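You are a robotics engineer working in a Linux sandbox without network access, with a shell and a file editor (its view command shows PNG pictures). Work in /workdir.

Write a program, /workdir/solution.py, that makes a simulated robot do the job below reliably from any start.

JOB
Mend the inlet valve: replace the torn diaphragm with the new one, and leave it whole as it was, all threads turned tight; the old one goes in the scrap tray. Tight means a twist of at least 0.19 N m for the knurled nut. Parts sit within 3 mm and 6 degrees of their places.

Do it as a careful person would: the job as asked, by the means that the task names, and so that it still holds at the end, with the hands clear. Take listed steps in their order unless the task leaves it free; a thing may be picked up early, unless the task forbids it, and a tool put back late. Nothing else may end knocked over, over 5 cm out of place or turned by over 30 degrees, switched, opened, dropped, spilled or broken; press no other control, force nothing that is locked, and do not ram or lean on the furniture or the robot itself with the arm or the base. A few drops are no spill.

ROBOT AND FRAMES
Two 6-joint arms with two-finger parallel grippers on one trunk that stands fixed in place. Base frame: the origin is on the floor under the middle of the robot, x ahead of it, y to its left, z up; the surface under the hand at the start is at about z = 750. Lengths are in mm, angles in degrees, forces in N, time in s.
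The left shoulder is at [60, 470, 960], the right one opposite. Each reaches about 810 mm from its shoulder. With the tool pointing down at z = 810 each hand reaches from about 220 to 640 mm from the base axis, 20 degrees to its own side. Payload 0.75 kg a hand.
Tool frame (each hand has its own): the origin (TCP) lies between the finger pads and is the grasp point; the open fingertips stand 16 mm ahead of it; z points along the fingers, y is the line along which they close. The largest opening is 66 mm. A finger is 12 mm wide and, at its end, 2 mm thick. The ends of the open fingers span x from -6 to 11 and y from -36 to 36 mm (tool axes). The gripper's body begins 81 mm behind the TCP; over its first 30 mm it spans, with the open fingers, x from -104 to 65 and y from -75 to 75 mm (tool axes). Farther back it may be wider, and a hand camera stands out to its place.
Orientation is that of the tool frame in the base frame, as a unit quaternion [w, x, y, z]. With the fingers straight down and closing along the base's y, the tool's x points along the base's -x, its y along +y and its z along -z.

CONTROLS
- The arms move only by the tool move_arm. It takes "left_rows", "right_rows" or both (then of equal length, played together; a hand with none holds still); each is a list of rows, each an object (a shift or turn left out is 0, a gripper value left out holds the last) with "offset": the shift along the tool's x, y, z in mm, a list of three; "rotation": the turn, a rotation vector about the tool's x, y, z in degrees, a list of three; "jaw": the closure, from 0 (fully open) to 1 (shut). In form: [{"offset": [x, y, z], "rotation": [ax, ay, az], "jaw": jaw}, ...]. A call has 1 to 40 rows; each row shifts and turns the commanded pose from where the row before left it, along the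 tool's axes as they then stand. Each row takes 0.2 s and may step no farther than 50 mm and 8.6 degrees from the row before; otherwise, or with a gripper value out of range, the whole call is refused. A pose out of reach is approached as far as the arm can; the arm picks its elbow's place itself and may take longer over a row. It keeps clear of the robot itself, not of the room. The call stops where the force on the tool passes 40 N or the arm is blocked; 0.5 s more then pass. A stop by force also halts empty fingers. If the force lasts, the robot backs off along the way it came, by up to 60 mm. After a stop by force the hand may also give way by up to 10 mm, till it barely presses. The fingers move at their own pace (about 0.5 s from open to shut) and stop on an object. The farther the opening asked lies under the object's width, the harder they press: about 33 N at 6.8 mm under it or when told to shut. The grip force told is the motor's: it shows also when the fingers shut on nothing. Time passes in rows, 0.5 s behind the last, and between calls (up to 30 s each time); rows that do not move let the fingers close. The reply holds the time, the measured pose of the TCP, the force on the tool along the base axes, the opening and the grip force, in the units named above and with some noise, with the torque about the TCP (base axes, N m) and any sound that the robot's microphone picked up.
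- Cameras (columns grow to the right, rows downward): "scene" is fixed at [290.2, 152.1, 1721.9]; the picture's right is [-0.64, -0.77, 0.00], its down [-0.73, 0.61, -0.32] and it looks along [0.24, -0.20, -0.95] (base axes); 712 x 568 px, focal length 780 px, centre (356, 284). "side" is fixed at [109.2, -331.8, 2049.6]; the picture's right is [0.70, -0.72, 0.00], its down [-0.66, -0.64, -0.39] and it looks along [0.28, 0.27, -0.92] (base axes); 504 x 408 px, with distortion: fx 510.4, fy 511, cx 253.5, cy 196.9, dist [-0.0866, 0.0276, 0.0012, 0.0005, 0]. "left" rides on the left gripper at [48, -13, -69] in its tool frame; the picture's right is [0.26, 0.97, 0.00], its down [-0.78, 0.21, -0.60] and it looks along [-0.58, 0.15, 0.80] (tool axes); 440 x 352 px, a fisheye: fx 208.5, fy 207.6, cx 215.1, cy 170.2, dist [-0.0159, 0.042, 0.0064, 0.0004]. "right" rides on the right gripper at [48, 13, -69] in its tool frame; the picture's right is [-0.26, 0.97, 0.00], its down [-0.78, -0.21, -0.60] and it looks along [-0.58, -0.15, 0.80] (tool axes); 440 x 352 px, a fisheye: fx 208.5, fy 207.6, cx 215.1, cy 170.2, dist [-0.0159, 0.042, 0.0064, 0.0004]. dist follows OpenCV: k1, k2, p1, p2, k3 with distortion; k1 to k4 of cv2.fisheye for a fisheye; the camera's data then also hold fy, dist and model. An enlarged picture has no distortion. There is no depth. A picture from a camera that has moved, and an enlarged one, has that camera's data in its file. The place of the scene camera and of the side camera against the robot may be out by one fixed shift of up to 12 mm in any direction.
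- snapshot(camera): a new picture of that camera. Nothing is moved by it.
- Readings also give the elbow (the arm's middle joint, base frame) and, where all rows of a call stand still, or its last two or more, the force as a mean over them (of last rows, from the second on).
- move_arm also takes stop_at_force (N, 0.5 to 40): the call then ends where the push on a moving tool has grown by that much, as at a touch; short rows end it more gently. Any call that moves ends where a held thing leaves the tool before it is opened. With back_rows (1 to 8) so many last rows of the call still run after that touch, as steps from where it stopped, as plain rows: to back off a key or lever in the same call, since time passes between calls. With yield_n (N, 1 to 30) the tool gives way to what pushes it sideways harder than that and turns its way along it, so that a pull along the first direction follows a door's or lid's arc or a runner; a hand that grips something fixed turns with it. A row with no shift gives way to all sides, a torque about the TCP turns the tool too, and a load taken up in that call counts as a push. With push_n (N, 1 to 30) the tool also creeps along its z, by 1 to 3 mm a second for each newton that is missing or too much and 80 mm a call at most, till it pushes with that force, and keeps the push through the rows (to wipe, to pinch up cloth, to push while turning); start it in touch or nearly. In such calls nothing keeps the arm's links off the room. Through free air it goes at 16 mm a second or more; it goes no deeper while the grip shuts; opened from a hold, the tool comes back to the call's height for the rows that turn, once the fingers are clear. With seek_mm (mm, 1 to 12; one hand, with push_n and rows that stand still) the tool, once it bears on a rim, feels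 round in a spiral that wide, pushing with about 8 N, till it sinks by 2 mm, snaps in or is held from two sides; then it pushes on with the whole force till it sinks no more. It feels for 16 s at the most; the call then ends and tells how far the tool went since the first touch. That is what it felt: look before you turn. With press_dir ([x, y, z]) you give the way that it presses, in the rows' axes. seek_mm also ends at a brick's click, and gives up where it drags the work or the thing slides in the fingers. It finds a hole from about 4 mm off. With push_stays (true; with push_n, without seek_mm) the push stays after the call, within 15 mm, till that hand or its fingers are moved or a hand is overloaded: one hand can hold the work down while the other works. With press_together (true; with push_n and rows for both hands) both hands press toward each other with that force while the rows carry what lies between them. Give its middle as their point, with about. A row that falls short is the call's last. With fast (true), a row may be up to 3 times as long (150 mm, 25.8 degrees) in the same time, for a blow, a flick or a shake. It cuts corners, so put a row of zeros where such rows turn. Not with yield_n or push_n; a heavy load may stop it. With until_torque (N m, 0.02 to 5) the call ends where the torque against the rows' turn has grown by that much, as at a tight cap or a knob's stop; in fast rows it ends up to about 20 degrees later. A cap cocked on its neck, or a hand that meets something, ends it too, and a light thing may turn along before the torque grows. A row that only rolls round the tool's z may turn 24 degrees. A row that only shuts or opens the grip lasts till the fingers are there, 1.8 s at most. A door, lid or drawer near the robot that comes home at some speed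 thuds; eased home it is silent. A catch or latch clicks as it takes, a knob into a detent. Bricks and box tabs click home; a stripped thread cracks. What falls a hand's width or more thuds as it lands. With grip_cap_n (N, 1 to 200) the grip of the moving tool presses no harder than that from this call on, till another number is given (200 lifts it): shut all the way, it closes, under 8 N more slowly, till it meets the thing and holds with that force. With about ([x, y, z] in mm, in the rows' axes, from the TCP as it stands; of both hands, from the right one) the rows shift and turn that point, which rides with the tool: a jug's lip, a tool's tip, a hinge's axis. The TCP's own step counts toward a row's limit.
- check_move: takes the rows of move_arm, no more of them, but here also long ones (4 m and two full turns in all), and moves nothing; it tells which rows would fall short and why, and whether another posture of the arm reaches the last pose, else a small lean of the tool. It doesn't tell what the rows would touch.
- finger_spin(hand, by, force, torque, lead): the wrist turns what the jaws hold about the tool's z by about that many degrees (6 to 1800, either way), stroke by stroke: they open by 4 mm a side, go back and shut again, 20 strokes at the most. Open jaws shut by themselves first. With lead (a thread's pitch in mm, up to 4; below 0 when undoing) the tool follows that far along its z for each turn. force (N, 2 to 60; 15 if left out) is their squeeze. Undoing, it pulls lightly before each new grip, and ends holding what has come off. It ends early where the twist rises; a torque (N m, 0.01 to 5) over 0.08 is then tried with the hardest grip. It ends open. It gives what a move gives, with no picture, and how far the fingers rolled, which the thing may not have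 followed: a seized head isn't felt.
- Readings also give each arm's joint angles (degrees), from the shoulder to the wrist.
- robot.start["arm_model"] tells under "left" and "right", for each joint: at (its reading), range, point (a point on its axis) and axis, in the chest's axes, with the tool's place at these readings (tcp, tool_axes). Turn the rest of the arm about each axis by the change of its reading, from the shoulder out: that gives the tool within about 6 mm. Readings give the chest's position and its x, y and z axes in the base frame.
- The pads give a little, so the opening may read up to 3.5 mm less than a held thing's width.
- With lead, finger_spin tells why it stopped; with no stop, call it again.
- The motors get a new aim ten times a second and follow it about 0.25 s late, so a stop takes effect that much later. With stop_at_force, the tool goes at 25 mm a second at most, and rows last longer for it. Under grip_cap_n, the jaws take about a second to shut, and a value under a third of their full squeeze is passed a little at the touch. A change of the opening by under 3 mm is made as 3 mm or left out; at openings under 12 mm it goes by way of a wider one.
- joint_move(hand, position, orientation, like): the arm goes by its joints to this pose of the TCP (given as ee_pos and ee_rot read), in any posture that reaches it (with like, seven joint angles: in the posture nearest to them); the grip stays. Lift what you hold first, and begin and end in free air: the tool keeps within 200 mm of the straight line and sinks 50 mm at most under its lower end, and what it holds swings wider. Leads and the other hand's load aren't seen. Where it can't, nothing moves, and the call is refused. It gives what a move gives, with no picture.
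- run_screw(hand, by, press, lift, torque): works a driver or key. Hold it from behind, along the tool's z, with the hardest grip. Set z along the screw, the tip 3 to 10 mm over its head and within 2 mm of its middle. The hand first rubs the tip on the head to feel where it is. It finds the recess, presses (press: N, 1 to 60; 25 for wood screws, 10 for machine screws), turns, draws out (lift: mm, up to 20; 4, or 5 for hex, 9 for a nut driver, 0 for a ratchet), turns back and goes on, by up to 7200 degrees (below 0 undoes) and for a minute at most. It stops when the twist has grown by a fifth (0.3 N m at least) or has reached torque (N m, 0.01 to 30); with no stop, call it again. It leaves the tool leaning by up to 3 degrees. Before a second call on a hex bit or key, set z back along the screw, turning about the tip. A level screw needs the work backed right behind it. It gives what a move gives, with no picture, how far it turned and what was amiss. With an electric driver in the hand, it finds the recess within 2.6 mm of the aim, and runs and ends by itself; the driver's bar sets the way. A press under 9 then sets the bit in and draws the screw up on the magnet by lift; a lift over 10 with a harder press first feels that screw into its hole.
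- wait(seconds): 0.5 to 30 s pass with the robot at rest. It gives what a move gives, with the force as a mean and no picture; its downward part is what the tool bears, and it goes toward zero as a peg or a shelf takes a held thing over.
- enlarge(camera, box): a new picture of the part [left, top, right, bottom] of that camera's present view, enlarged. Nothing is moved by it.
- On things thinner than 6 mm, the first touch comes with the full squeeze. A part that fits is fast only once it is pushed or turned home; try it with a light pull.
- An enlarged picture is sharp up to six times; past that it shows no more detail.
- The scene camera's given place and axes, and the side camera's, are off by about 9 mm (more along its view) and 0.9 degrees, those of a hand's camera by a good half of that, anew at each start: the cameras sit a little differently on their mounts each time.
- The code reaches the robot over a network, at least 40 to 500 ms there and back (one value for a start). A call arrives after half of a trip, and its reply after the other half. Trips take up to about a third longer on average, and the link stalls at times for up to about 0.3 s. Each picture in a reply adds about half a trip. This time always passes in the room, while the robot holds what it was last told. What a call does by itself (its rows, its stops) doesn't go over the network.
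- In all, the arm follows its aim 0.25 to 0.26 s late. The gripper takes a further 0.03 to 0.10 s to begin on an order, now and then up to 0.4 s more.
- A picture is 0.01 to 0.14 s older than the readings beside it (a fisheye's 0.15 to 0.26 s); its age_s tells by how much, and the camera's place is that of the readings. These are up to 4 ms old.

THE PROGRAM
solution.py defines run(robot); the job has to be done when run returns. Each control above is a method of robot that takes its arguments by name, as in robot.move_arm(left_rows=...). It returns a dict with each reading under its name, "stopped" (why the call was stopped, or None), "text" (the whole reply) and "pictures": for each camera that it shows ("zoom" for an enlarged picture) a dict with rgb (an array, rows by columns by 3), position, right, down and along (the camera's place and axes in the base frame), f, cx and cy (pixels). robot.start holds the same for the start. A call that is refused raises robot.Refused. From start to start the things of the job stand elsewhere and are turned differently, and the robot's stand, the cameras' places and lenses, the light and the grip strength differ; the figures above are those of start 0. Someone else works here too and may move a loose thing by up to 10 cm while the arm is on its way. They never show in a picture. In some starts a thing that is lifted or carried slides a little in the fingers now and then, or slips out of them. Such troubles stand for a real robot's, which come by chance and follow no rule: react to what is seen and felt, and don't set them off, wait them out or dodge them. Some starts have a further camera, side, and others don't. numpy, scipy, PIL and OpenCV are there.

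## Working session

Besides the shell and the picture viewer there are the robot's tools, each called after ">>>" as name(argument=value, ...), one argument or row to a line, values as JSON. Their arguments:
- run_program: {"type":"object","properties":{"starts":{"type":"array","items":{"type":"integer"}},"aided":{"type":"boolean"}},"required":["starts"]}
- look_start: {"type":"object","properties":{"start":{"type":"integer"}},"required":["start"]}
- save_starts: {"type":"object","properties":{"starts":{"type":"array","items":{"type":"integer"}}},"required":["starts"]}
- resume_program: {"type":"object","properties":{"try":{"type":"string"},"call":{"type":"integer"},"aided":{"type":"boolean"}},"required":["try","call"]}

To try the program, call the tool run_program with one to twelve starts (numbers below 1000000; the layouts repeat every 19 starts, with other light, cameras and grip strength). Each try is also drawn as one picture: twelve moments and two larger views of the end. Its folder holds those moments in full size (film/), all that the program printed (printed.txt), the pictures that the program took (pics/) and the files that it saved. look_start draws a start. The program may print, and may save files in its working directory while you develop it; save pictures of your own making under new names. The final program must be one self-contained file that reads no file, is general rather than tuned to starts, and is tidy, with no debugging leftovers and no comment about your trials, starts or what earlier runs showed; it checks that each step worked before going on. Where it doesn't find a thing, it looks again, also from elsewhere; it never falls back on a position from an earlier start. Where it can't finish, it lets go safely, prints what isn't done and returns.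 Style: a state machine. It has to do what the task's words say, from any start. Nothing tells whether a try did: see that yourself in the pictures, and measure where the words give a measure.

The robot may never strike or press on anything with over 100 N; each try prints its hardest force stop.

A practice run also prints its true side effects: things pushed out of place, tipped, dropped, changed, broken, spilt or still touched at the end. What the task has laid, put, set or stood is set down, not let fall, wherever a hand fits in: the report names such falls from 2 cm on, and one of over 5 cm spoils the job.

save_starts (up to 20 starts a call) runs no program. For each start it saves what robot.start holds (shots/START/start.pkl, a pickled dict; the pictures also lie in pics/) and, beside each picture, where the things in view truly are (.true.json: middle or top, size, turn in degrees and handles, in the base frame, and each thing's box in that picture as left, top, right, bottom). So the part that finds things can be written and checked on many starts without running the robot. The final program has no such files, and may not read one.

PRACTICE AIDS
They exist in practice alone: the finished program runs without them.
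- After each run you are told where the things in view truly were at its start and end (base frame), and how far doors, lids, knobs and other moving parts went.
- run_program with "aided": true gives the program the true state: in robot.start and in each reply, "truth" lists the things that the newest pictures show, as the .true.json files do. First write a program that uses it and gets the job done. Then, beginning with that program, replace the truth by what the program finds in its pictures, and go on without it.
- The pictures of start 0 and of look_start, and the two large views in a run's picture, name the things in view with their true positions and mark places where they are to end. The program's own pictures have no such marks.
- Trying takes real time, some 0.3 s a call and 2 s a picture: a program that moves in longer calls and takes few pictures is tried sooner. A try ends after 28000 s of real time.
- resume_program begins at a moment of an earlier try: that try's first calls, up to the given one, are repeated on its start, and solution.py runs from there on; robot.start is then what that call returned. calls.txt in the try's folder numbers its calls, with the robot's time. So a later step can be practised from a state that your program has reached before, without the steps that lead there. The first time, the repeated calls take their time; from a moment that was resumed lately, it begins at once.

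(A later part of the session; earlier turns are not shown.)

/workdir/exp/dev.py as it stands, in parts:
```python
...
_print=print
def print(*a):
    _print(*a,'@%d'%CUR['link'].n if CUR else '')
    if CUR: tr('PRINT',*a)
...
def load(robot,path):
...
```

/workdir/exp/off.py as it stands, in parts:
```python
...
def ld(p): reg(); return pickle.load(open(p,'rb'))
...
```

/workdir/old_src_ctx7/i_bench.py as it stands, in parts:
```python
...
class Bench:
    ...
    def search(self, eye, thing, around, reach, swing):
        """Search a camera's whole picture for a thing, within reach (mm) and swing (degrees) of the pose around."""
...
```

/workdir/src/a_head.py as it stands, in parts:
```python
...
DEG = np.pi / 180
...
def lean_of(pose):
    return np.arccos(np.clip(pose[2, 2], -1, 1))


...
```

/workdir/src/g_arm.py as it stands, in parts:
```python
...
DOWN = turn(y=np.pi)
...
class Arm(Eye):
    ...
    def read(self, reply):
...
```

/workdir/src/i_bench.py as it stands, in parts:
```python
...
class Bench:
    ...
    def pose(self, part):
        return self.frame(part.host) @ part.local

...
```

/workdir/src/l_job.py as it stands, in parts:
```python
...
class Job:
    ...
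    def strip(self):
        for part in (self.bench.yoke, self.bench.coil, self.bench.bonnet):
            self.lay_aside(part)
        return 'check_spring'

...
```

```bash
cd /workdir && cat src/g_arm.py
```

```text
# ---------------------------------------------------------------- one arm

FULL_OPENING = 66.0
DOWN = turn(y=np.pi)
# How far each joint's command leads it against friction, and how quickly its sag under weight is learnt.
FRICTION = np.radians([0.14, 0.8, 0.28, 0.22, 0.22, 0.2])
SAG_GAIN = np.array([0.1, 0.7, 0.6, 0.2, 0.2, 0.1])
STIRRED = np.radians([0.04, 0.06, 0.06, 0.1, 0.1, 0.15])
STIFFNESS = np.array([1250, 6000, 4200, 1300, 3000, 170]) / DEG   # N mm for a radian


class Arm(Eye):
    """Moves one arm in true poses: the motors' readings plus the offsets that the survey has found."""

    def __init__(self, robot, side):
        super().__init__(robot, side)
        start = robot.start
        self.sign = 1 if side == 'left' else -1
        self.chain = Chain(start['arm_model'][side], rigid(np.transpose(start['chest axes']), start['chest position']))
        self.offsets = np.zeros(6)
        self.read(start)
        self.told_mount = self.mount = inv(self.tool) @ camera_pose(self.lens)
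        self.aim = self.angles.copy()
        self.aim_known = False
        self.sag, self.friction = np.radians([0, -0.6, -0.2, 0, 0, 0]), FRICTION.copy()

    def read(self, reply):
        side = self.name
        w, x, y, z = reply[side + '_ee_rot']
        self.angles = np.radians(np.array(reply[side + '_joint angles'])[JOINTS])
        self.sharpen(rigid(Rotation.from_quat([x, y, z, w]).as_matrix(), reply[side + '_ee_pos']), 0.05 * DEG)
        self.opening = reply[side + '_opening']
        self.force = np.array(reply.get(side + '_mean force', reply[side + '_wrist_force']))
        self.moment = np.array(reply[side + '_moment'])
        return reply

    def sharpen(self, told, doubt):
        """Correct the joint angles, which are known within doubt, by a reading of the tool's pose."""
        pose, slopes, _ = self.chain.solve(self.angles)
        weights = 1 / np.array([0.1, 0.1, 0.1, 0.001, 0.001, 0.001])
        matrix = np.vstack([slopes * weights[:, None], np.eye(6) / doubt])
        wanted = np.r_[pose_gap(pose, told) * weights, np.zeros(6)]
        self.angles = self.angles + np.linalg.lstsq(matrix, wanted, rcond=None)[0]

    @property
    def tool(self):
        return self.chain.pose(self.angles + self.offsets)

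    @property
    def camera(self):
        return self.tool @ self.mount

    def angles_for(self, pose):
        """The readings at which the tool truly has this pose."""
        angles = self.chain.angles(pose)
        if angles is None:
            raise Trouble(f'a pose is out of the {self.name} arm\'s reach')
        angles -= self.offsets
        return np.r_[angles[:5], wrap(angles[5])]

    def reaches(self, pose, elbow, wrist=20.0, roll=165.0):
        """Whether the arm can take a pose in its usual posture. The least bends and the greatest roll are in degrees."""
        angles = self.chain.angles(pose)
        if angles is None:
            return False
        angles = wrap(angles - self.offsets) / DEG
        return np.all(angles > [-165, -98, elbow, -100, wrist, -roll]) and np.all(angles < [165, 66, 165, 100, 121, roll])

    def eased(self, pose):
        """The pose, with the fingers leant outward as far as it takes to keep the elbow bent."""
        axis = unit(np.cross(pose[:3, 3] - self.chain.shoulder, [0, 0, 1]))
        for lean in np.arange(0, 45, 3) * DEG:
            leant = rigid(turn(*axis * lean)[:3, :3] @ pose[:3, :3], pose[:3, 3])
            if self.reaches(leant, 30, 8, 181):
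                return leant
        return pose

    def rolled(self, pose, roll):
        """The pose, turned about the tool's axis till the last joint reads roll."""
        return self.chain.pose(np.r_[self.angles_for(pose)[:5], roll] + self.offsets)

    def play(self, aims, jaw=None, free=True, **options):
        """Command a list of joint angles, one row each. Gives the reason for a stop, or None."""
        if np.any(np.array(aims) < self.chain.range[:, 0]) or np.any(np.array(aims) > self.chain.range[:, 1]):
            raise Trouble(f'a pose is beyond the {self.name} arm\'s joints')
        before, trend = self.angles, aims[-1] - ([self.aim] + list(aims))[max(len(aims) - 4, 0)]
        for first in range(0, len(aims), 40):
            batch = [self.aim] + list(aims[first:first + 40])
            poses = [self.chain.pose(aim) for aim in batch]
            steps = [to_vector(inv(a) @ b) for a, b in zip(poses, poses[1:])]
            steps = [np.r_[np.zeros(5), self.chain.roll_way * (b[5] - a[5])] if np.array_equal(a[:5], b[:5]) else step
                     for a, b, step in zip(batch, batch[1:], steps)]
            rows = [{'offset': step[:3].tolist(), 'rotation': np.degrees(step[3:]).tolist()} for step in steps]
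            if jaw is not None:
                rows[0]['jaw'] = float(np.clip(1 - jaw / FULL_OPENING, 0, 1))
            reply = self.read(self.robot.move_arm(**{self.name + '_rows': rows}, **options))
            self.aim = batch[-1].copy()
            if reply['stopped']:
                self.lose_aim()
                if 'left the tool' in reply['stopped']:
                    raise Trouble(f'something has slipped out of the {self.name} hand')
                return reply['stopped']
        if free and self.aim_known:
            self.learn(self.angles - before, trend)
        return None

    def learn(self, went, trend):
        """A joint that has just moved in free air shows the lead it needs; one that stuck shows a bound."""
        way = np.sign(went)
        moved = (np.abs(went) > STIRRED) & (went * trend > 0)
        load = self.aim - self.angles - self.sag
        error = np.where(moved, load - way * self.friction, load - np.clip(load, -self.friction, self.friction))
        self.sag = self.sag + SAG_GAIN * error
        more = 0.12 * error * np.where(moved, way, np.sign(load))
        self.friction = np.clip(self.friction + more, 0.5 * FRICTION, 1.8 * FRICTION)

    def lose_aim(self):
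        """After a stop the command lies near the tool, but it is not told where."""
        self.aim, self.aim_known = self.angles.copy(), False

    def fix_aim(self):
        """Rows add up small errors. In free air, make the command known again by giving it outright."""
        pose = self.chain.pose(self.aim)
        x, y, z, w = Rotation.from_matrix(pose[:3, :3]).as_quat()
        try:
            self.read(self.robot.joint_move(hand=self.name, position=pose[:3, 3].tolist(), orientation=[w, x, y, z],
                                            like=np.insert(np.degrees(self.aim), 2, 0.0).tolist()))
            self.aim_known = True
        except self.robot.Refused:
            pass

    def open_to(self, opening, **options):
        return self.play([self.aim], jaw=opening, free=False, **options)

    def roll_to(self, angle, pace=23.5, **options):
        """Turn the last joint alone."""
        count = max(1, int(np.ceil(abs(angle - self.aim[5]) / (pace * DEG))))
        return self.play([np.r_[self.aim[:5], a] for a in np.linspace(self.aim[5], angle, count + 1)[1:]], free=False, **options)

    def line(self, end, pace=20.0, swing=6.0):
        """Joint angles along the straight way from the present command to the command end."""
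        start, goal = self.chain.pose(self.aim), self.chain.pose(end)
        gap = pose_gap(start, goal)
        count = int(max(1, np.ceil(np.linalg.norm(gap[:3]) / pace), np.ceil(np.linalg.norm(gap[3:]) / (swing * DEG))))
        aims = []
        for part in np.arange(1, count) / count:
            near = self.aim + part * (end - self.aim)
            pose = rigid(turn(*gap[3:] * part)[:3, :3] @ start[:3, :3], start[:3, 3] + gap[:3] * part)
            found = self.chain.angles(pose, near)
            aims.append(near if found is None else found)
        return aims + [end]

    def swing_to(self, end, jaw=None, pace=35.0):
        """Go by the joints to the command end, easing in and out and not dipping on the way."""
        start = self.aim
        poses = [self.chain.pose(start + part * (end - start)) for part in np.linspace(0, 1, 9)]
        gaps = np.array([pose_gap(a, b) for a, b in zip(poses, poses[1:])])
        need = max(np.linalg.norm(gaps[:, :3], axis=1).max() / pace, np.linalg.norm(gaps[:, 3:], axis=1).max() / (7.5 * DEG))
        speeds = np.r_[0.35, 0.7, np.ones(max(int(np.ceil(8 * need - 2.1)), 0)), 0.7, 0.35]
        aims = []
        for part in np.cumsum(speeds) / speeds.sum():
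            aim = start + part * (end - start)
            pose = self.chain.pose(aim)
            dip = poses[0][2, 3] + part * (poses[-1][2, 3] - poses[0][2, 3]) - pose[2, 3]
            raised = self.chain.angles(shift(z=dip) @ pose, aim) if dip > 1 else None
            aims.append(aim if raised is None else raised)
        return self.play(aims, jaw)

    def lead(self, goal):
        """The command that brings each joint to goal against its friction and its sag."""
        way = goal - self.angles
        held = np.clip(self.aim - goal - self.sag, -0.5 * self.friction, 0.5 * self.friction)
        return goal + self.sag + np.where(np.abs(way) > STIRRED, np.sign(way) * self.friction, held)

    def step_to(self, pose, pace=20.0, jaw=None, **options):
        """Go straight to a true pose."""
        return self.play(self.line(self.lead(self.angles_for(pose)), pace), jaw, **options)

    def travel(self, pose, jaw=None):
        """Go through free air to a true pose."""
        goal = self.angles_for(pose)
        self.fix_aim()
        stop = self.swing_to(self.lead(goal), jaw)
        if stop:
            raise Trouble(f'the {self.name} arm was stopped on its way: {stop}')

    def rise(self, height, pace=12.0):
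        """Go straight up to a height."""
        pose = self.tool
        if height > pose[2, 3] + 1:
            self.step_to(self.eased(shift(z=height - pose[2, 3]) @ pose), pace)

    def relax(self):
        """Stay, without pressing on anything."""
        self.play(self.line(self.angles + self.sag, 8.0, 3.0), free=False)

    def settle(self, pose, across=0.7, height=1.5, tries=11):
        """The joints stick and slip, so step towards a pose again and again. Gives the gap that is left."""
        for number in range(tries):
            gap = pose_gap(self.tool, pose) / max(0.7 + 0.12 * number, 1)
            if np.hypot(*gap[:2]) < across and abs(gap[2]) < height and np.linalg.norm(gap[3:]) < 1.5 * DEG:
                break
            if self.step_to(pose, 8.0) or self.force[2] > 24:
                break
        return pose_gap(self.tool, pose)[:3]

    def swung(self, angles, height):
        """The joint angles with the shoulder alone turned till the tool is at a height."""
        angles = angles.copy()
        for _ in range(2):
            pose, slopes, _ = self.chain.solve(angles + self.offsets)
            angles[1] += (height - pose[2, 3]) / slopes[2, 1]
        return angles

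    def poise(self, pose, gap, across, tries=9):
        """Hover over a pose where a dip of the shoulder alone will lead to it."""
        hover = self.swung(self.angles_for(pose), pose[2, 3] + gap)
        for number in range(tries):
            miss = pose_gap(self.chain.pose(self.swung(self.angles, pose[2, 3]) + self.offsets), pose)
            level = abs(self.tool[2, 3] - pose[2, 3] - gap) < 0.5 * gap
            if level and np.hypot(*miss[:2]) < across * (1 + 0.1 * number) and np.linalg.norm(miss[3:]) < 1.5 * DEG:
                break
            if self.play(self.line(self.lead(hover), 8.0)):
                break

    def dip(self, height):
        """Go down a few millimetres by the shoulder alone, which keeps the other joints from slipping."""
        start, end = self.angles + self.sag, self.swung(self.angles, height) + self.sag
        lead = np.sign(end - start) * self.friction
        self.play([start] + list(np.linspace(start + 0.6 * lead, end + lead, 5)), free=False)
        if self.tool[2, 3] > height + 1.5 and self.aim_known:
            self.play(list(np.linspace(self.aim, self.aim + self.swung(self.angles, height) - self.angles, 4)[1:]), free=False)

    def sink(self, pose, stride=9.0, lag=5.0):
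        """Go down to a pose in strides, but no farther than where something bears the tool. Gives the height left."""
        above = self.tool[2, 3] - pose[2, 3]
        for height in np.linspace(above, 0, max(int(np.ceil(above / stride)), 1) + 1)[1:]:
            stop = self.step_to(shift(z=height) @ pose, 4.0, free=False)
            if stop or self.tool[2, 3] - pose[2, 3] - height > lag:
                break
        return self.tool[2, 3] - pose[2, 3]

    def shove(self, force, lever, twist):
        """Push with a force (N) that acts at lever from the TCP, and turn by twist about the upright."""
        slopes = self.chain.solve(self.angles + self.offsets)[1]
        way = np.linalg.solve(slopes, np.r_[unit(force[:2]), np.zeros(4)])
        bend = slopes.T @ np.r_[force, 0, 0, np.cross(lever, force)[2]] / STIFFNESS
        end = self.angles + self.sag + np.clip(way / (0.05 * DEG), -1, 1) * self.friction + bend
        end += np.linalg.solve(slopes, np.r_[np.zeros(5), twist])
        return self.play(self.line(end, 6.0, 2.0), free=False)

    def note_pose(self, picture):
        self.sharpen(camera_pose(picture) @ inv(self.told_mount), 0.15 * DEG)

    def own_parts(self):
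        return [(finger_solids(max(self.opening, 0.0)), inv(self.mount))]
```

```bash
cd /workdir && awk '$1>=290 && $1<=375' runs/064_start166/trace.txt | sed 's/knurled //; s/  */ /g' | cut -c1-190; grep -n "STOP" runs/064_start166/trace.txt | cut -c1-200
```

```text
 290 jaw 0 24.1
 291 roll -141 lag -0.6 Mz -0.02 op 24.1
 293 jaw 38 38.2
 296 see#61 r valve 0.93 n693 [-0.2 0.1 0.1 -0. -0. 0. ]
 296 see#62 r nut 0.86 n50 [-0.1 -0.1 0. 0. -0. -0. ]
 296 height 4.2 count 4.2
 298 settle [-0.2 -0. 0.6]
 299 jaw 0 24.1
 300 roll -141 lag -0.7 Mz -0.10 op 24.0
 302 jaw 38 38.0
 305 see#63 r valve 0.91 n671 [ 0.1 -0.1 -0.2 -0.1 -0. 0. ]
 305 see#64 r nut 0.84 n48 [-0. -0.2 0.1 0. -0. -0. ]
 305 height 5.2 count 5.0
 306 settle [-0.1 -0.4 -1.1]
 307 jaw 0 24.1
 308 roll -141 lag -1.0 Mz -0.08 op 24.1
 310 jaw 38 38.2
 313 see#65 r valve 0.91 n684 [-0.1 -0.1 0. -0. -0. -0. ]
 313 see#66 r nut 0.97 n58 [-0. -0.2 0.2 0. -0. 0. ]
 313 height 6.0 count 5.9
 318 settle [-0.7 -0.1 -1.6]
 319 jaw 0 24.1
 320 roll -141 lag -0.9 Mz -0.07 op 24.1
 321 free True
 322 PRINT take_off_nuts: the nut has slipped out of the fingers
 322 === STATE recover t 597
 323 STOP stopped in row 1 (right hand): the held thing left the tool; the commanded pose is now the measured 
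 323 PRINT recover: something has slipped out of the right hand
 323 === STATE recover t 598
 325 jaw 26 26.0
 330 see#67 r valve 0.95 n346 [-0.1 0.2 -0.1 -0.2 -0. -0.1]
 330 EXAMINE right nut t 610
 334 exam#2 149/0.86/L0; 143/0.86/L1; 140/0.82/L0
 337 exam#2 186/0.74/L0; 184/0.72/L1; 181/0.68/L1
 340 exam#2 258/0.96/L1; 257/0.94/L1; 252/0.94/L0
 340 refined -14 -> -14 [ 449. -152. 870.] lean 56 yaw -72
 340 refined 258 -> 258 [ 451. -156. 867.] lean 1 yaw -126
 340 sits True [-0.3 -1. 6.7 0.6 0.3 0.6]
 340 FOUND nut [ 452. -157. 867.] lean 0 yaw -126 on valve 258 0.91
 340 === STATE take_off_nuts t 631
 340 DRAG [ 475. -127. 758.] [ 470. -137. 758.]
 343 settle [-0.8 1.2 0.4]
 344 see#68 r valve 0.75 n337 [-0.4 -0.4 0.3 -0.1 -0. 0. ]
 345 settle [ 0.4 -0.7 0.5]
 346 see#69 r valve 0.76 n352 [ 0. -0.4 -0.1 -0.1 -0. 0. ]
 348 settle [ 0. -0.5 0.3]
 349 see#70 r valve 0.75 n289 [ 0. -0.2 -0.1 0. -0.2 0. ]
 352 settle [-2.2 1.1 -5.8]
 352 PRINT take_off_nuts: the hand does not get down to the valve
 352 === STATE recover t 654
 354 jaw 66.0 66.0
 360 see#71 r valve 0.94 n376 [-0.4 1. 0.1 -0.1 0. -0. ]
 360 === STATE take_off_nuts t 664
 360 DRAG [ 474. -126. 758.] [ 469. -136. 758.]
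 365 settle [-1.6 0.1 0.9]
 366 see#72 r valve 0.77 n347 [-0.1 0.1 0.2 -0.1 -0. 0. ]
 367 settle [ 1.1 -0.8 1.8]
 368 see#73 r valve 0.76 n330 [-0.3 0. -0.2 0.1 -0. -0. ]
 369 settle [ 0.2 -0.1 0.8]
 370 see#74 r valve 0.76 n287 [-0.1 -0.1 -0.5 -0. -0.2 0. ]
 373 STOP stopped in row 1 (right hand): the force on the tool passed its limit at 40 N (the readings are from
 373 settle [-1.3 0.9 -5.9]
 373 PRINT take_off_nuts: the hand does not get down to the valve
 373 === STATE recover t 686
 375 jaw 66.0 66.0
219: 323   STOP stopped in row 1 (right hand): the held thing left the tool; the commanded pose is now the measured 
253: 373   STOP stopped in row 1 (right hand): the force on the tool passed its limit at 40 N (the readings are from
293: 437   STOP stopped in row 1 (right hand): the force on the tool passed its limit at 40 N (the readings are from
```

```bash
cd /workdir && python3 - <<'E'
import glob,re,numpy as np
d={'RUN_DOWN':[], 'UNSCREW':[]}
for f in sorted(glob.glob('runs/0[456]*_start*/trace.txt')):
    mode=None; last=None
    for l in open(f):
        if 'RUN_DOWN' in l: mode='RUN_DOWN'
        elif 'UNSCREW' in l: mode='UNSCREW'
        elif 'TWIST' in l or 'STATE' in l: mode=None
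        m=re.search(r'nut (\d\.\d+) n(\d+)',l)
        if m: last=(float(m[1]),int(m[2]))
        m=re.search(r'height (\S+) count (\S+)',l)
        if m and mode:
            d[mode].append((np.nan if m[1]=='None' else float(m[1]),float(m[2]),*last,f.split('/')[1],l.split()[0]))
for k,v in d.items():
    a=np.array([x[:4] for x in v]); e=a[:,0]-a[:,1]
    print(k,len(a),'none',np.isnan(e).mean().round(2),np.nanpercentile(e,[0,0.5,2,10,50,90,98,99.5,100]).round(1))
    for x,ee in zip(v,e):
        if abs(ee)>1.7: print('  ',x)
E
```

```text
RUN_DOWN 732 none 0.07 [-1.1 -1.  -0.8 -0.5  0.3  0.9  1.4  1.8  2.2]
   (7.0, 5.1, 0.67, 36, '043_start106', '838')
   (5.9, 4.2, 0.65, 34, '043_start106', '847')
   (6.9, 5.1, 0.81, 44, '050_start129', '676')
   (7.0, 5.1, 0.85, 47, '050_start130', '692')
   (3.8, 1.6, 0.49, 21, '064_start159', '789')
UNSCREW 1156 none 0.0 [-0.8 -0.7 -0.5 -0.4 -0.1  0.3  0.6  0.9  1.1]
```

```bash
cd /workdir && awk '$1>=108 && $1<=215' runs/064_start166/trace.txt | sed 's/knurled //; s/  */ /g' | cut -c1-150 | head -70; grep -n "def finger_solids" -B3 -A28 src/c_models.py; grep -n "def slide_for" -A32 src/j_ground.py
```

```text
 110 exam#1 511/0.83/L0; 130/0.91/L139; 83/0.30/L140
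 113 exam#1 763/0.81/L0; 52/0.28/L139; -5/0.25/L140
 113 refined 52 -> 529 [ 471. -261. 763.] lean 179 yaw -80
 113 refined 763 -> 763 [ 471. -261. 759.] lean 0 yaw -0
 113 FOUND new diaphragm [ 471. -261. 759.] lean 0 yaw -0 on None 763 0.83
 113 === STATE bring_near t 235
 113 DRAG [506. -79. 758.] [ 471. -129. 758.]
 117 settle [ 0.3 -0.7 -1.1]
 118 see#24 r valve 0.77 n375 [-0.1 0.3 -0.2 0. 0. -0.1]
 119 settle [-0.1 0.7 0.2]
 120 see#25 r valve 0.77 n365 [-0.1 0.2 -0.3 -0. 0. -0.1]
 121 settle [0.4 0.4 0.1]
 122 see#26 r valve 0.77 n308 [ 0.1 -0. -0.1 -0. -0.2 -0.1]
 123 settle [ 0.4 0.5 -0.5]
 124 jaw 0 55.9
 125 shove [ -7. -10. 2.] [ 482.1 -109.9 802. ] [16. 19. 0.] yaw -127.9
 126 shove [ -8. -12. 3.] [ 481.7 -109.9 802.1] [15. 17. -0.] yaw -128.0
 127 shove [-10. -14. 4.] [ 481.7 -110.1 802.1] [21. 23. 0.] yaw -128.0
 128 shove [-11. -16. 5.] [ 481.6 -110.9 801.9] [20. 23. 1.] yaw -127.9
 129 shove [-12. -18. 6.] [ 481. -111.6 802. ] [20. 24. -1.] yaw -127.6
 130 shove [-13. -19. 6.] [ 480.2 -112.6 802.2] [20. 24. 0.] yaw -127.7
 131 shove [-15. -20. 7.] [ 479.2 -114.7 802.3] [20. 24. -1.] yaw -128.0
 132 shove [-16. -21. 8.] [ 477.8 -117.2 802.1] [20. 23. -0.] yaw -128.2
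 133 shove [-16. -22. 8.] [ 476.6 -119.7 802.1] [19. 22. -0.] yaw -127.6
 134 shove [-17. -22. 9.] [ 475. -122.4 802.2] [19. 24. 0.] yaw -127.6
 135 shove [-17. -22. 10.] [ 473. -125.9 802.2] [13. 18. -1.] yaw -128.0
 136 shove [-18. -22. 10.] [ 470.8 -129.6 802.1] [19. 22. -0.] yaw -128.0
 137 shove [-18. -22. 10.] [ 469.7 -131.7 802.1] [18. 23. 0.] yaw -127.5
 138 shove [-18. -23. 10.] [ 468.1 -134.8 802. ] [18. 21. 1.] yaw -127.2
 139 shove [-19. -23. 10.] [ 466.2 -137.4 802.2] [19. 22. -1.] yaw -127.1
 140 shove [-19. -24. 10.] [ 463.5 -141.6 802.2] [13. 17. -0.] yaw -127.7
 141 shove [-20. -22. 10.] [ 460.8 -145.8 802.2] [19. 21. 0.] yaw -127.3
 142 shove [-20. -21. 10.] [ 458. -149.3 802.1] [22. 21. -0.] yaw -127.1
 143 shove [-20. -21. 10.] [ 455.4 -152.3 802.1] [18. 18. 1.] yaw -127.0
 144 shove [-21. -20. 10.] [ 452.1 -156.3 802.2] [18. 17. -1.] yaw -127.0
 145 shove [-23. -16. 10.] [ 449.6 -158.1 802.2] [24. 17. 0.] yaw -127.3
 147 jaw 66.0 65.9
 150 see#27 r valve 0.78 n353 [-2.4 -0. 0.2 0.1 0.1 0.1]
 150 dragged [-2.6 0.1 -0.1 0. 0. 0.7]
 150 spot torn diaphragm [300. -32. 749.]
 150 spot yoke [ 456. -436. 749.]
 150 spot bonnet [ 304. -132. 749.]
 150 spot coil [ 320. -240. 749.]
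 150 spot nut [ 360. -320. 749.]
 150 spot nut [ 544. -296. 758.]
 150 === STATE take_off_nuts t 290
 150 UNSCREW right nut t 290
 154 see#28 r valve 0.93 n495 [-1.1 0.8 0.5 0.1 -0.1 0.2]
 154 see#29 r nut 0.94 n46 [-0. -0.1 -0.2 0. -0. 0. ]
 154 height -0.2 count 0.0
 155 settle [1.1 1.3 1.4]
 161 settle [-0.1 0.1 0.1]
 162 jaw 0 24.0
 163 roll -141 lag -0.6 Mz -0.06 op 23.9
 165 jaw 38 37.9
 168 see#30 r valve 0.91 n423 [ 0.7 -0.5 -0.2 0. -0. 0. ]
 168 see#31 r nut 0.94 n51 [-0.1 -0. -0.4 0. -0. 0. ]
 168 height 0.4 count 0.8
 171 settle [-0.5 -0.6 -0.5]
 172 jaw 0 23.9
 173 roll -141 lag -0.7 Mz -0.02 op 23.9
 175 jaw 38 37.9
 178 see#32 r valve 0.90 n420 [-0.1 -0.1 0.1 0. 0. 0. ]
 178 see#33 r nut 0.93 n52 [-0.1 -0.1 -0.2 -0. -0. -0. ]
 178 height 1.5 count 1.7
 179 settle [0.2 0.5 0.3]
 180 jaw 0 24.0
 181 roll -141 lag -0.4 Mz -0.07 op 23.8
 183 jaw 38 37.8
 186 see#34 r valve 0.92 n422 [-0.1 0.2 0.1 0. -0. 0. ]
48-    return [cylinder(stuff, 19, 0.5, 4), cylinder(stuff, 9, 4, 21.6, creases=True), disc('black', 6.5, 21.6)]
49-
50-
51:def finger_solids(opening, fit=False):
52-    """Both fingers in the tool's frame. Each level: z, the far and the near x, and the faces' offsets."""
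53-    levels = [(16.4, -2.05, 7.95, 0, 1.0, 1.5), (-43.6, -22.7, 18.1, 5.7, 21, 33)]
54-    return [Solid('finger', [[(far, side * (opening / 2 + inner), z), (near, side * (opening / 2 + inner), z),
55-                              (near, side * (opening / 2 + near_back), z), (far, side * (opening / 2 + far_back), z)]
56-                             for z, far, near, inner, far_back, near_back in levels], fit=fit) for side in (-1, 1)]
127:    def slide_for(self, arm):
128-        """The pose nearest to the valve's own at which an arm reaches both nuts and nothing is in the way."""
129-        bench, valve = self.bench, self.bench.survey.valve
130-        rim = apply(valve, [[x, y, 0] for x in np.linspace(-76, 76, 9) for y in np.linspace(-48, 48, 7)])[:, :2]
131-        slides = np.mgrid[-130:131:5, -130:131:5].reshape(2, -1).T
132-        reach = apart(studs_of(valve)[:, :2] + slides[:, None], arm.chain.shoulder).max(1)
133-        cost = np.linalg.norm(slides, axis=1) + 3 * np.maximum(reach - NUT_REACH, 0) + 20 * np.maximum(reach - NUT_REACH - 10, 0)
134-        outward = unit((valve[:3, 3] - arm.chain.shoulder)[:2])
135-        cost += 2 * np.maximum(np.abs(slides @ [-outward[1], outward[0]]) - 0.15 * np.abs(slides @ outward) - 3, 0)
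136-        cost += 3 * np.maximum(outside(bench.board, BOARD_HALF, rim + slides[:, None]).max(1) - 8, 0)
137-        for part in bench.lying():
138-            half = TRAY_HALF if part is bench.tray else np.full(2, 0.85 * part.radius)
139-            gaps = np.min([outside(part.local, half, rim + share * slides[:, None]) for share in (0.4, 0.7, 1)], axis=(0, 2))
140-            wanted = min(10, outside(part.local, half, rim).min())
141-            cost += np.minimum(10 * np.maximum(wanted - gaps, 0), 60 if part is bench.new else np.inf)
142-        if farther_stud(valve, arm) < NUT_REACH + 6:
143-            return valve
144-        return shift(*slides[np.argmin(cost)]) @ valve
```

```bash
cd /workdir && cat exp/lg.py; sed -n 1,95p exp/dev.py | cut -c1-260
```

```text
import sys
exec(open('/workdir/exp/off.py').read())
run,a,b=sys.argv[1],int(sys.argv[2]),int(sys.argv[3])
L=ld(f'/workdir/runs/{run}/log.pkl'); prev=None
f=lambda v:' '.join('%5.2f'%x for x in np.degrees(v))
for nm,q0,a0,q,aim,F,M,n,known,call in L:
    if a<=call<=b: _print(call,'n%2d'%n,'k%d'%known,'drift',f((q0-prev)[:3]),'| went',f((q-q0)[:3]),'| lead',f((aim-q)[:5]),'e%d'%np.degrees(q[2]))
    prev=q

import pickle, sys, time, traceback
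np.set_printoptions(precision=2,suppress=True,linewidth=200)
U=np.array([1,1,1,DEG,DEG,DEG])
TRACE=[]; SHOTS=[]; LOG=[]; LAST={}; CUR={}
class Link:
    def __init__(s,robot,n=0): s.r=robot; s.n=n; s.start=robot.start; s.Refused=robot.Refused; s.last=robot.start; s.t=robot.start.get('t',0)
    def __getstate__(s): return {'n':s.n}
    def __setstate__(s,d): s.n=d['n']
    def __getattr__(s,k):
        if k.startswith('__') or k=='r': raise AttributeError(k)
        def f(**kw):
            s.n+=1; s.last=getattr(s.r,k)(**kw); s.t=s.last.get('t',s.t)
            if s.last.get('stopped'): tr('  STOP',s.last['stopped'][:100])
            for ln in s.last.get('text','').splitlines():
                if any(w in ln for w in('thud','click','crack','sound','hear')): tr('  SOUND',ln[:80])
            return s.last
        return f
def reg():
    import types
    m=types.ModuleType(__name__); m.__dict__.update(globals()); sys.modules[__name__]=m
def tr(*a): TRACE.append('%4d '%CUR['link'].n+' '.join(str(x) for x in a))
def _wrap(cls,name,after=None,before=None):
    f=getattr(cls,name)
    def g(self,*a,**k):
        if before: before(self,*a,**k)
        r=f(self,*a,**k)
        if after: after(self,r,*a,**k)
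        return r
    setattr(cls,name,g)
_fit=fit_model
def fit_model(view,solids,guess,prior,others=()):
    f=_fit(view,solids,guess,prior,others); LAST.update(solids=solids,prior=prior,others=others,fit=f,guess=guess); return f
_view=View.__init__
def _vi(self,picture): _view(self,picture); self.pic={**picture,'rgb':None}; self.jpg=cv2.imencode('.jpg',picture['rgb'],[1,95])[1]
View.__init__=_vi
def _keep(eye,nm,f,guess,prior):
    tr('  see#%d'%len(SHOTS),eye.name[0],nm,'%.2f n%d'%(f.share,f.count),(to_vector(inv(guess)@f.pose)/U).round(1))
    SHOTS.append(dict(LAST,tag=nm,pic=eye.view.pic,jpg=eye.view.jpg,call=eye.robot.n,truth=eye.robot.last.get('truth'),cam=eye.camera,mount=getattr(eye,'mount',None),fit=f,guess=guess,prior=prior))
_wrap(Bench,'fit',lambda s,f,eye,thing,pose,doubt,*a,**k:_keep(eye,getattr(thing,'name','valve')+('@hand' if s.bearer(thing) is eye else ''),f,inv(eye.camera)@pose,doubt))
_wrap(Bench,'see_fingers',lambda s,r,arm:_keep(arm,'fingers',LAST['fit'],LAST['guess'],LAST['prior']))
_wrap(Arm,'settle',lambda s,r,*a,**k:tr('  settle',r.round(1)))
_wrap(Arm,'poise',lambda s,r,pose,*a,**k:tr('  poise',pose_gap(s.chain.pose(s.swung(s.angles,pose[2,3])+s.offsets),pose)[:2].round(1),'up %.1f'%(s.tool[2,3]-pose[2,3]),'elbow %.0f'%(s.angles[2]/DEG)))
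_wrap(Arm,'dip',lambda s,r,h:tr('  dip lag %.1f'%(s.tool[2,3]-h),'F %.1f'%s.force[2]))
_wrap(Arm,'sink',lambda s,r,pose,*a,**k:tr('  sink left %.1f'%r,pose_gap(pose,s.tool)[:2].round(1),'F %.1f'%s.force[2]))
_wrap(Arm,'open_to',lambda s,r,o,**k:tr('  jaw',o,s.opening))
_wrap(Arm,'roll_to',lambda s,r,*a,**k:tr('  roll %.0f lag %.1f Mz %.2f op %.1f'%(s.angles[5]/DEG,(s.aim[5]-s.angles[5])/DEG,s.moment[2],s.opening)) if s.opening<30 else 0)
_wrap(Arm,'shove',lambda s,r,f,*a:tr('  shove',f.round(),s.tool[:3,3].round(1),s.force.round(),'yaw %.1f'%(yaw_of(s.tool)/DEG)))
_wrap(Hand,'nut_height',lambda s,r,nut:tr('  height',None if r is None else round(r,1),'count %.1f'%(inv(nut.seat)@nut.local)[2,3]))
_wrap(Part,'judge_seat',lambda p,r:tr('  sits',r,LAST['miss']),lambda p:LAST.update(miss=(to_vector(inv(p.seat)@p.local)/U).round(1)))
_wrap(Hand,'coil_turn',lambda s,r:tr('  coil turn %.1f'%(yaw_of(s.bench.coil.local)/DEG)))
_wrap(Hand,'spring_shows',lambda s,r:tr('  spring_shows',r))
_wrap(Hand,'calibrate',lambda s,r:tr('CAL',s.arm.name,(s.arm.offsets/DEG).round(1),s.arm.mount[:3,3].round(1),'sag',(s.arm.sag/DEG).round(1)))
_wrap(Ground,'reserve',lambda s,r,p,*a:tr('  spot',p.name,r[:3,3].round()))
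_wrap(Hand,'drag',lambda s,r,t:tr('  dragged',(to_vector(inv(t)@s.survey.valve)/U).round(1)),lambda s,t:tr('DRAG',s.survey.valve[:3,3].round(),t[:3,3].round()))
_wrap(Hand,'comes_free',lambda s,r:tr('  free',r))
_wrap(Hand,'twist',lambda s,r,*a:tr('  felt %.2f'%r))
for _n in('pick','set_down','insert','unscrew','run_down','twist','examine'):
    _wrap(Hand,_n,None,lambda s,p,*a,_n=_n,**k:tr(_n.upper(),s.arm.name,p.name,'t %.0f'%s.arm.robot.t))
def _ov(s,r): reg(); pickle.dump(r,open('overview%d.pkl'%CUR['link'].n,'wb'))
_wrap(Job,'overview',lambda s,r:_ov(s,r))
_wrap(Hand,'scan',lambda s,r,p:_ov(s,r))
_wrap(Ground,'strays',lambda s,r,*a:CUR and tr('  strays',[p.round().tolist() for p in r]))
def at(job,state): job.state=state; return job
def _pose(p): return '%s lean %.0f yaw %.0f'%(p[:3,3].round(),lean_of(p)/DEG,yaw_of(p)/DEG)
EXAMS=[]
def _gs(s,r,snap,part,place): EXAMS.append(dict(part=part.name,place=place,guesses=r,first=[g.pose for g in r],views=[],call=CUR['link'].n,snap=snap,truth=CUR['link'].last.get('truth')))
_wrap(Bench,'guesses',_gs)
def _gt(g,r,view,cam,scenery):
    g.fits=getattr(g,'fits',[])+[LAST['fit']]
    e=EXAMS[-1] if EXAMS else None
    if e and g is e['guesses'][-1]:
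        e['views'].append(dict(pic=view.pic,jpg=view.jpg,cam=cam,others=scenery))
        tr('  exam#%d'%(len(EXAMS)-1),'; '.join('%d/%.2f/L%.0f%s'%(g.merit,g.fits[-1].share,lean_of(g.pose)/DEG,'-'+g.pile[1].name[:2] if g.pile[1] else '') for g in sorted(e['guesses'],key=lambda g:-g.merit)[:3]))
_wrap(Guess,'test',_gt)
_wrap(Guess,'refined',lambda g,r,s:CUR and tr('  refined %d -> %d'%(g.merit,r.merit),_pose(r.pose)))
_wrap(Bench,'accept',lambda s,r,g:tr('FOUND',g.part.name,_pose(s.pose(g.part)),'on',getattr(g.part.host,'name',g.part.host and 'valve'),'%d %.2f'%(g.merit,g.trust)))
_wrap(Hand,'best_pinch',lambda s,r,p:tr('  pinch',s.arm.name,'%.1f'%r[0],r[1] is not None and 'lean %.0f slant %.0f'%(lean_of(r[1]@DOWN)/DEG,lean_of(p.local@r[1]@DOWN)/DEG)))
_play=Arm.play
def _logged(self,aims,jaw=None,*a,**o):
    q0,a0=self.angles,self.aim; r=_play(self,aims,jaw,*a,**o); LOG.append((self.name,q0,a0,self.angles,self.aim,self.force,self.moment,len(aims),self.aim_known,self.robot.n)); return r
Arm.play=_logged
_print=print
def print(*a):
    _print(*a,'@%d'%CUR['link'].n if CUR else '')
    if CUR: tr('PRINT',*a)
def save(job,name):
    reg(); keep=job.setbacks; job.setbacks=None; eyes=job.cameras+[h.arm for h in job.hands]; views=[e.view for e in eyes]
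    for e in eyes: e.view=None
    pickle.dump(job,open(name+'.pkl','wb')); job.setbacks=keep
    for e,v in zip(eyes,views): e.view=v
def dump():
    open('trace.txt','w').write('\n'.join(TRACE)+'\n'); reg(); pickle.dump(SHOTS,open('shots.pkl','wb')); pickle.dump(LOG,open('log.pkl','wb')); pickle.dump([{**e,'guesses':[dict(pose=g.pose,fits=getattr(g,'fits',[]),merit=g.merit,solids=g.pile[0]) for g in e[
def begin(robot):
    CUR['link']=Link(robot); return Job(CUR['link'])
```

```bash
cd /workdir && cat > exp/drags.py <<'E'
import glob,re,sys
exec(open('/workdir/exp/off.py').read())
class R: start={}; Refused=Exception
for d in sorted(glob.glob('/workdir/runs/06[24]_start*'))+sorted(glob.glob('/workdir/runs/050_start*')):
    T=open(d+'/trace.txt').read().splitlines()
    if not any('DRAG' in l for l in T): continue
    L={x[-1]:x for x in ld(d+'/log.pkl')}
    job=load(R,sorted(glob.glob(d+'/s*_take_off_nuts.pkl'))[0]); arm=job.worker.arm
    out=[];on=False
    for l in T:
        if 'DRAG' in l: on=True; stops=0
        if on and 'settle' in l: last=l
        if on and ('jaw 0' in l or 'PRINT' in l):
            on=False; c=int(last.split()[0]); x=L[max(k for k in L if k<=c)]
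            tool=arm.chain.pose(x[3]+arm.offsets)
            out.append('%d gz%s L%.0f e%.0f F%s'%(c,last.split()[-1].strip(']') or last.split()[-2],lean_of(tool@DOWN)/DEG,x[3][2]/DEG,x[5].round().astype(int).tolist()))
    _print(d[-12:],int(d[-3:])%19,' | '.join(out))
E
python3 -W ignore exp/drags.py
```

```text
062_start146 13 124 gz0.2 L15 e85 F[-7, -6, 4] | 904 gz-1.4 L15 e96 F[-7, -5, 4]
062_start147 14 125 gz0.3 L15 e78 F[-12, -10, 4] | 169 gz-0.2 L15 e95 F[-8, -7, 4] | 938 gz-0.1 L15 e97 F[7, 6, -3]
062_start149 16 156 gz-0.8 L15 e67 F[-3, -3, 6] | 988 gz-1.5 L15 e80 F[-7, -8, 7]
062_start150 17 132 gz0. L15 e76 F[-13, -8, 6] | 1166 gz-0.2 L15 e93 F[-11, -7, 6]
062_start151 18 131 gz-0.3 L15 e57 F[7, 5, -1] | 995 gz-0.7 L15 e74 F[1, 1, 4]
062_start152 0 128 gz-0.3 L15 e74 F[-12, -8, 3] | 972 gz-0.4 L15 e90 F[-10, -6, 6]
062_start154 2 133 gz-2.2 L9 e36 F[-1, 0, 5] | 157 gz-0.2 L15 e36 F[-5, -6, 3] | 193 gz-0.1 L16 e38 F[4, 8, 7] | 219 gz0. L8 e34 F[4, 5, 7] | 242 gz-0.7 L15 e36 F[0, 0, 5] | 269 gz-0.9 L15 e43 F[-1, -2, 6] | 1152 gz-1.1 L9 e59 F[3, 2, 7]
062_start157 5 126 gz-0.3 L15 e82 F[12, 8, -2]
064_start159 7 149 gz-0.5 L15 e76 F[-8, 6, 4]
064_start160 8 150 gz-0.1 L15 e80 F[-9, -5, 3] | 930 gz0.2 L15 e93 F[-9, -4, 5]
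064_start161 9 151 gz0.5 L15 e77 F[-10, 9, 2] | 915 gz0.1 L15 e89 F[-9, 7, 4]
064_start162 10 123 gz-0.2 L15 e73 F[-10, -10, 3] | 968 gz-0.1 L15 e92 F[-8, -9, 4]
064_start163 11 156 gz-0.7 L15 e63 F[4, -4, -1] | 959 gz-1.1 L15 e79 F[-3, 2, 4]
064_start164 12 124 gz0.8 L15 e58 F[-1, -1, 4] | 921 gz-1.1 L15 e73 F[-12, -8, 2]
064_start165 13 134 gz-0.1 L15 e85 F[3, 2, -1] | 927 gz-0.3 L15 e95 F[-8, -6, 4]
064_start166 14 123 gz-0.5 L15 e78 F[-11, -9, 3] | 352 gz-5.8 L15 e95 F[-21, -17, 27] | 373 gz-5.9 L15 e95 F[-4, -4, 4] | 394 gz-5.9 L15 e95 F[-19, -17, 26] | 415 gz-6.1 L16 e95 F[-13, -12, 28] | 437 gz-5.8 L15 e95 F[-2, -1, 4] | 458 gz-5.9 L16 e95 F[-19, -17, 24]
064_start168 16 154 gz-0.1 L15 e68 F[1, 1, 4] | 932 gz-0. L15 e79 F[0, -1, 4]
064_start169 17 127 gz0.4 L15 e76 F[-12, -7, 2] | 903 gz-0.8 L15 e92 F[15, 7, -6]
050_start122 8 180 gz0.2 L15 e80 F[-8, -4, 4] | 1034 gz-0. L15 e96 F[-9, -3, 4]
050_start123 9 148 gz0. L15 e76 F[-10, 9, 3] | 902 gz0.2 L15 e91 F[-10, 7, 3] | 1002 gz-0.6 L15 e93 F[-8, 8, 3]
050_start124 10 125 gz0.3 L15 e74 F[-10, -11, 4] | 957 gz-0.1 L15 e92 F[-8, -8, 4]
050_start125 11 153 gz0.3 L15 e64 F[15, -11, -1] | 974 gz0.1 L15 e77 F[12, -9, -4]
050_start126 12 125 gz-0.2 L15 e57 F[3, 1, 6] | 948 gz-0.8 L15 e71 F[3, 2, 5]
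050_start127 13 123 gz-0.5 L15 e85 F[-9, -7, 5] | 1005 gz0. L15 e95 F[-8, -6, 4]
050_start128 14 125 gz-0. L15 e79 F[-11, -10, 5] | 981 gz0.4 L15 e97 F[-8, -7, 3]
050_start130 16 148 gz-0.8 L15 e67 F[5, 4, 3] | 950 gz-0.1 L15 e79 F[-8, -7, 4]
050_start131 17 129 gz-0.9 L15 e76 F[-13, -8, 4] | 956 gz-1.3 L15 e92 F[-8, -5, 3]
050_start132 18 129 gz0.4 L15 e58 F[19, 14, -3] | 925 gz-0.9 L15 e75 F[1, 0, 4]
050_start133 0 132 gz-0.4 L15 e74 F[-12, -7, 3]
```

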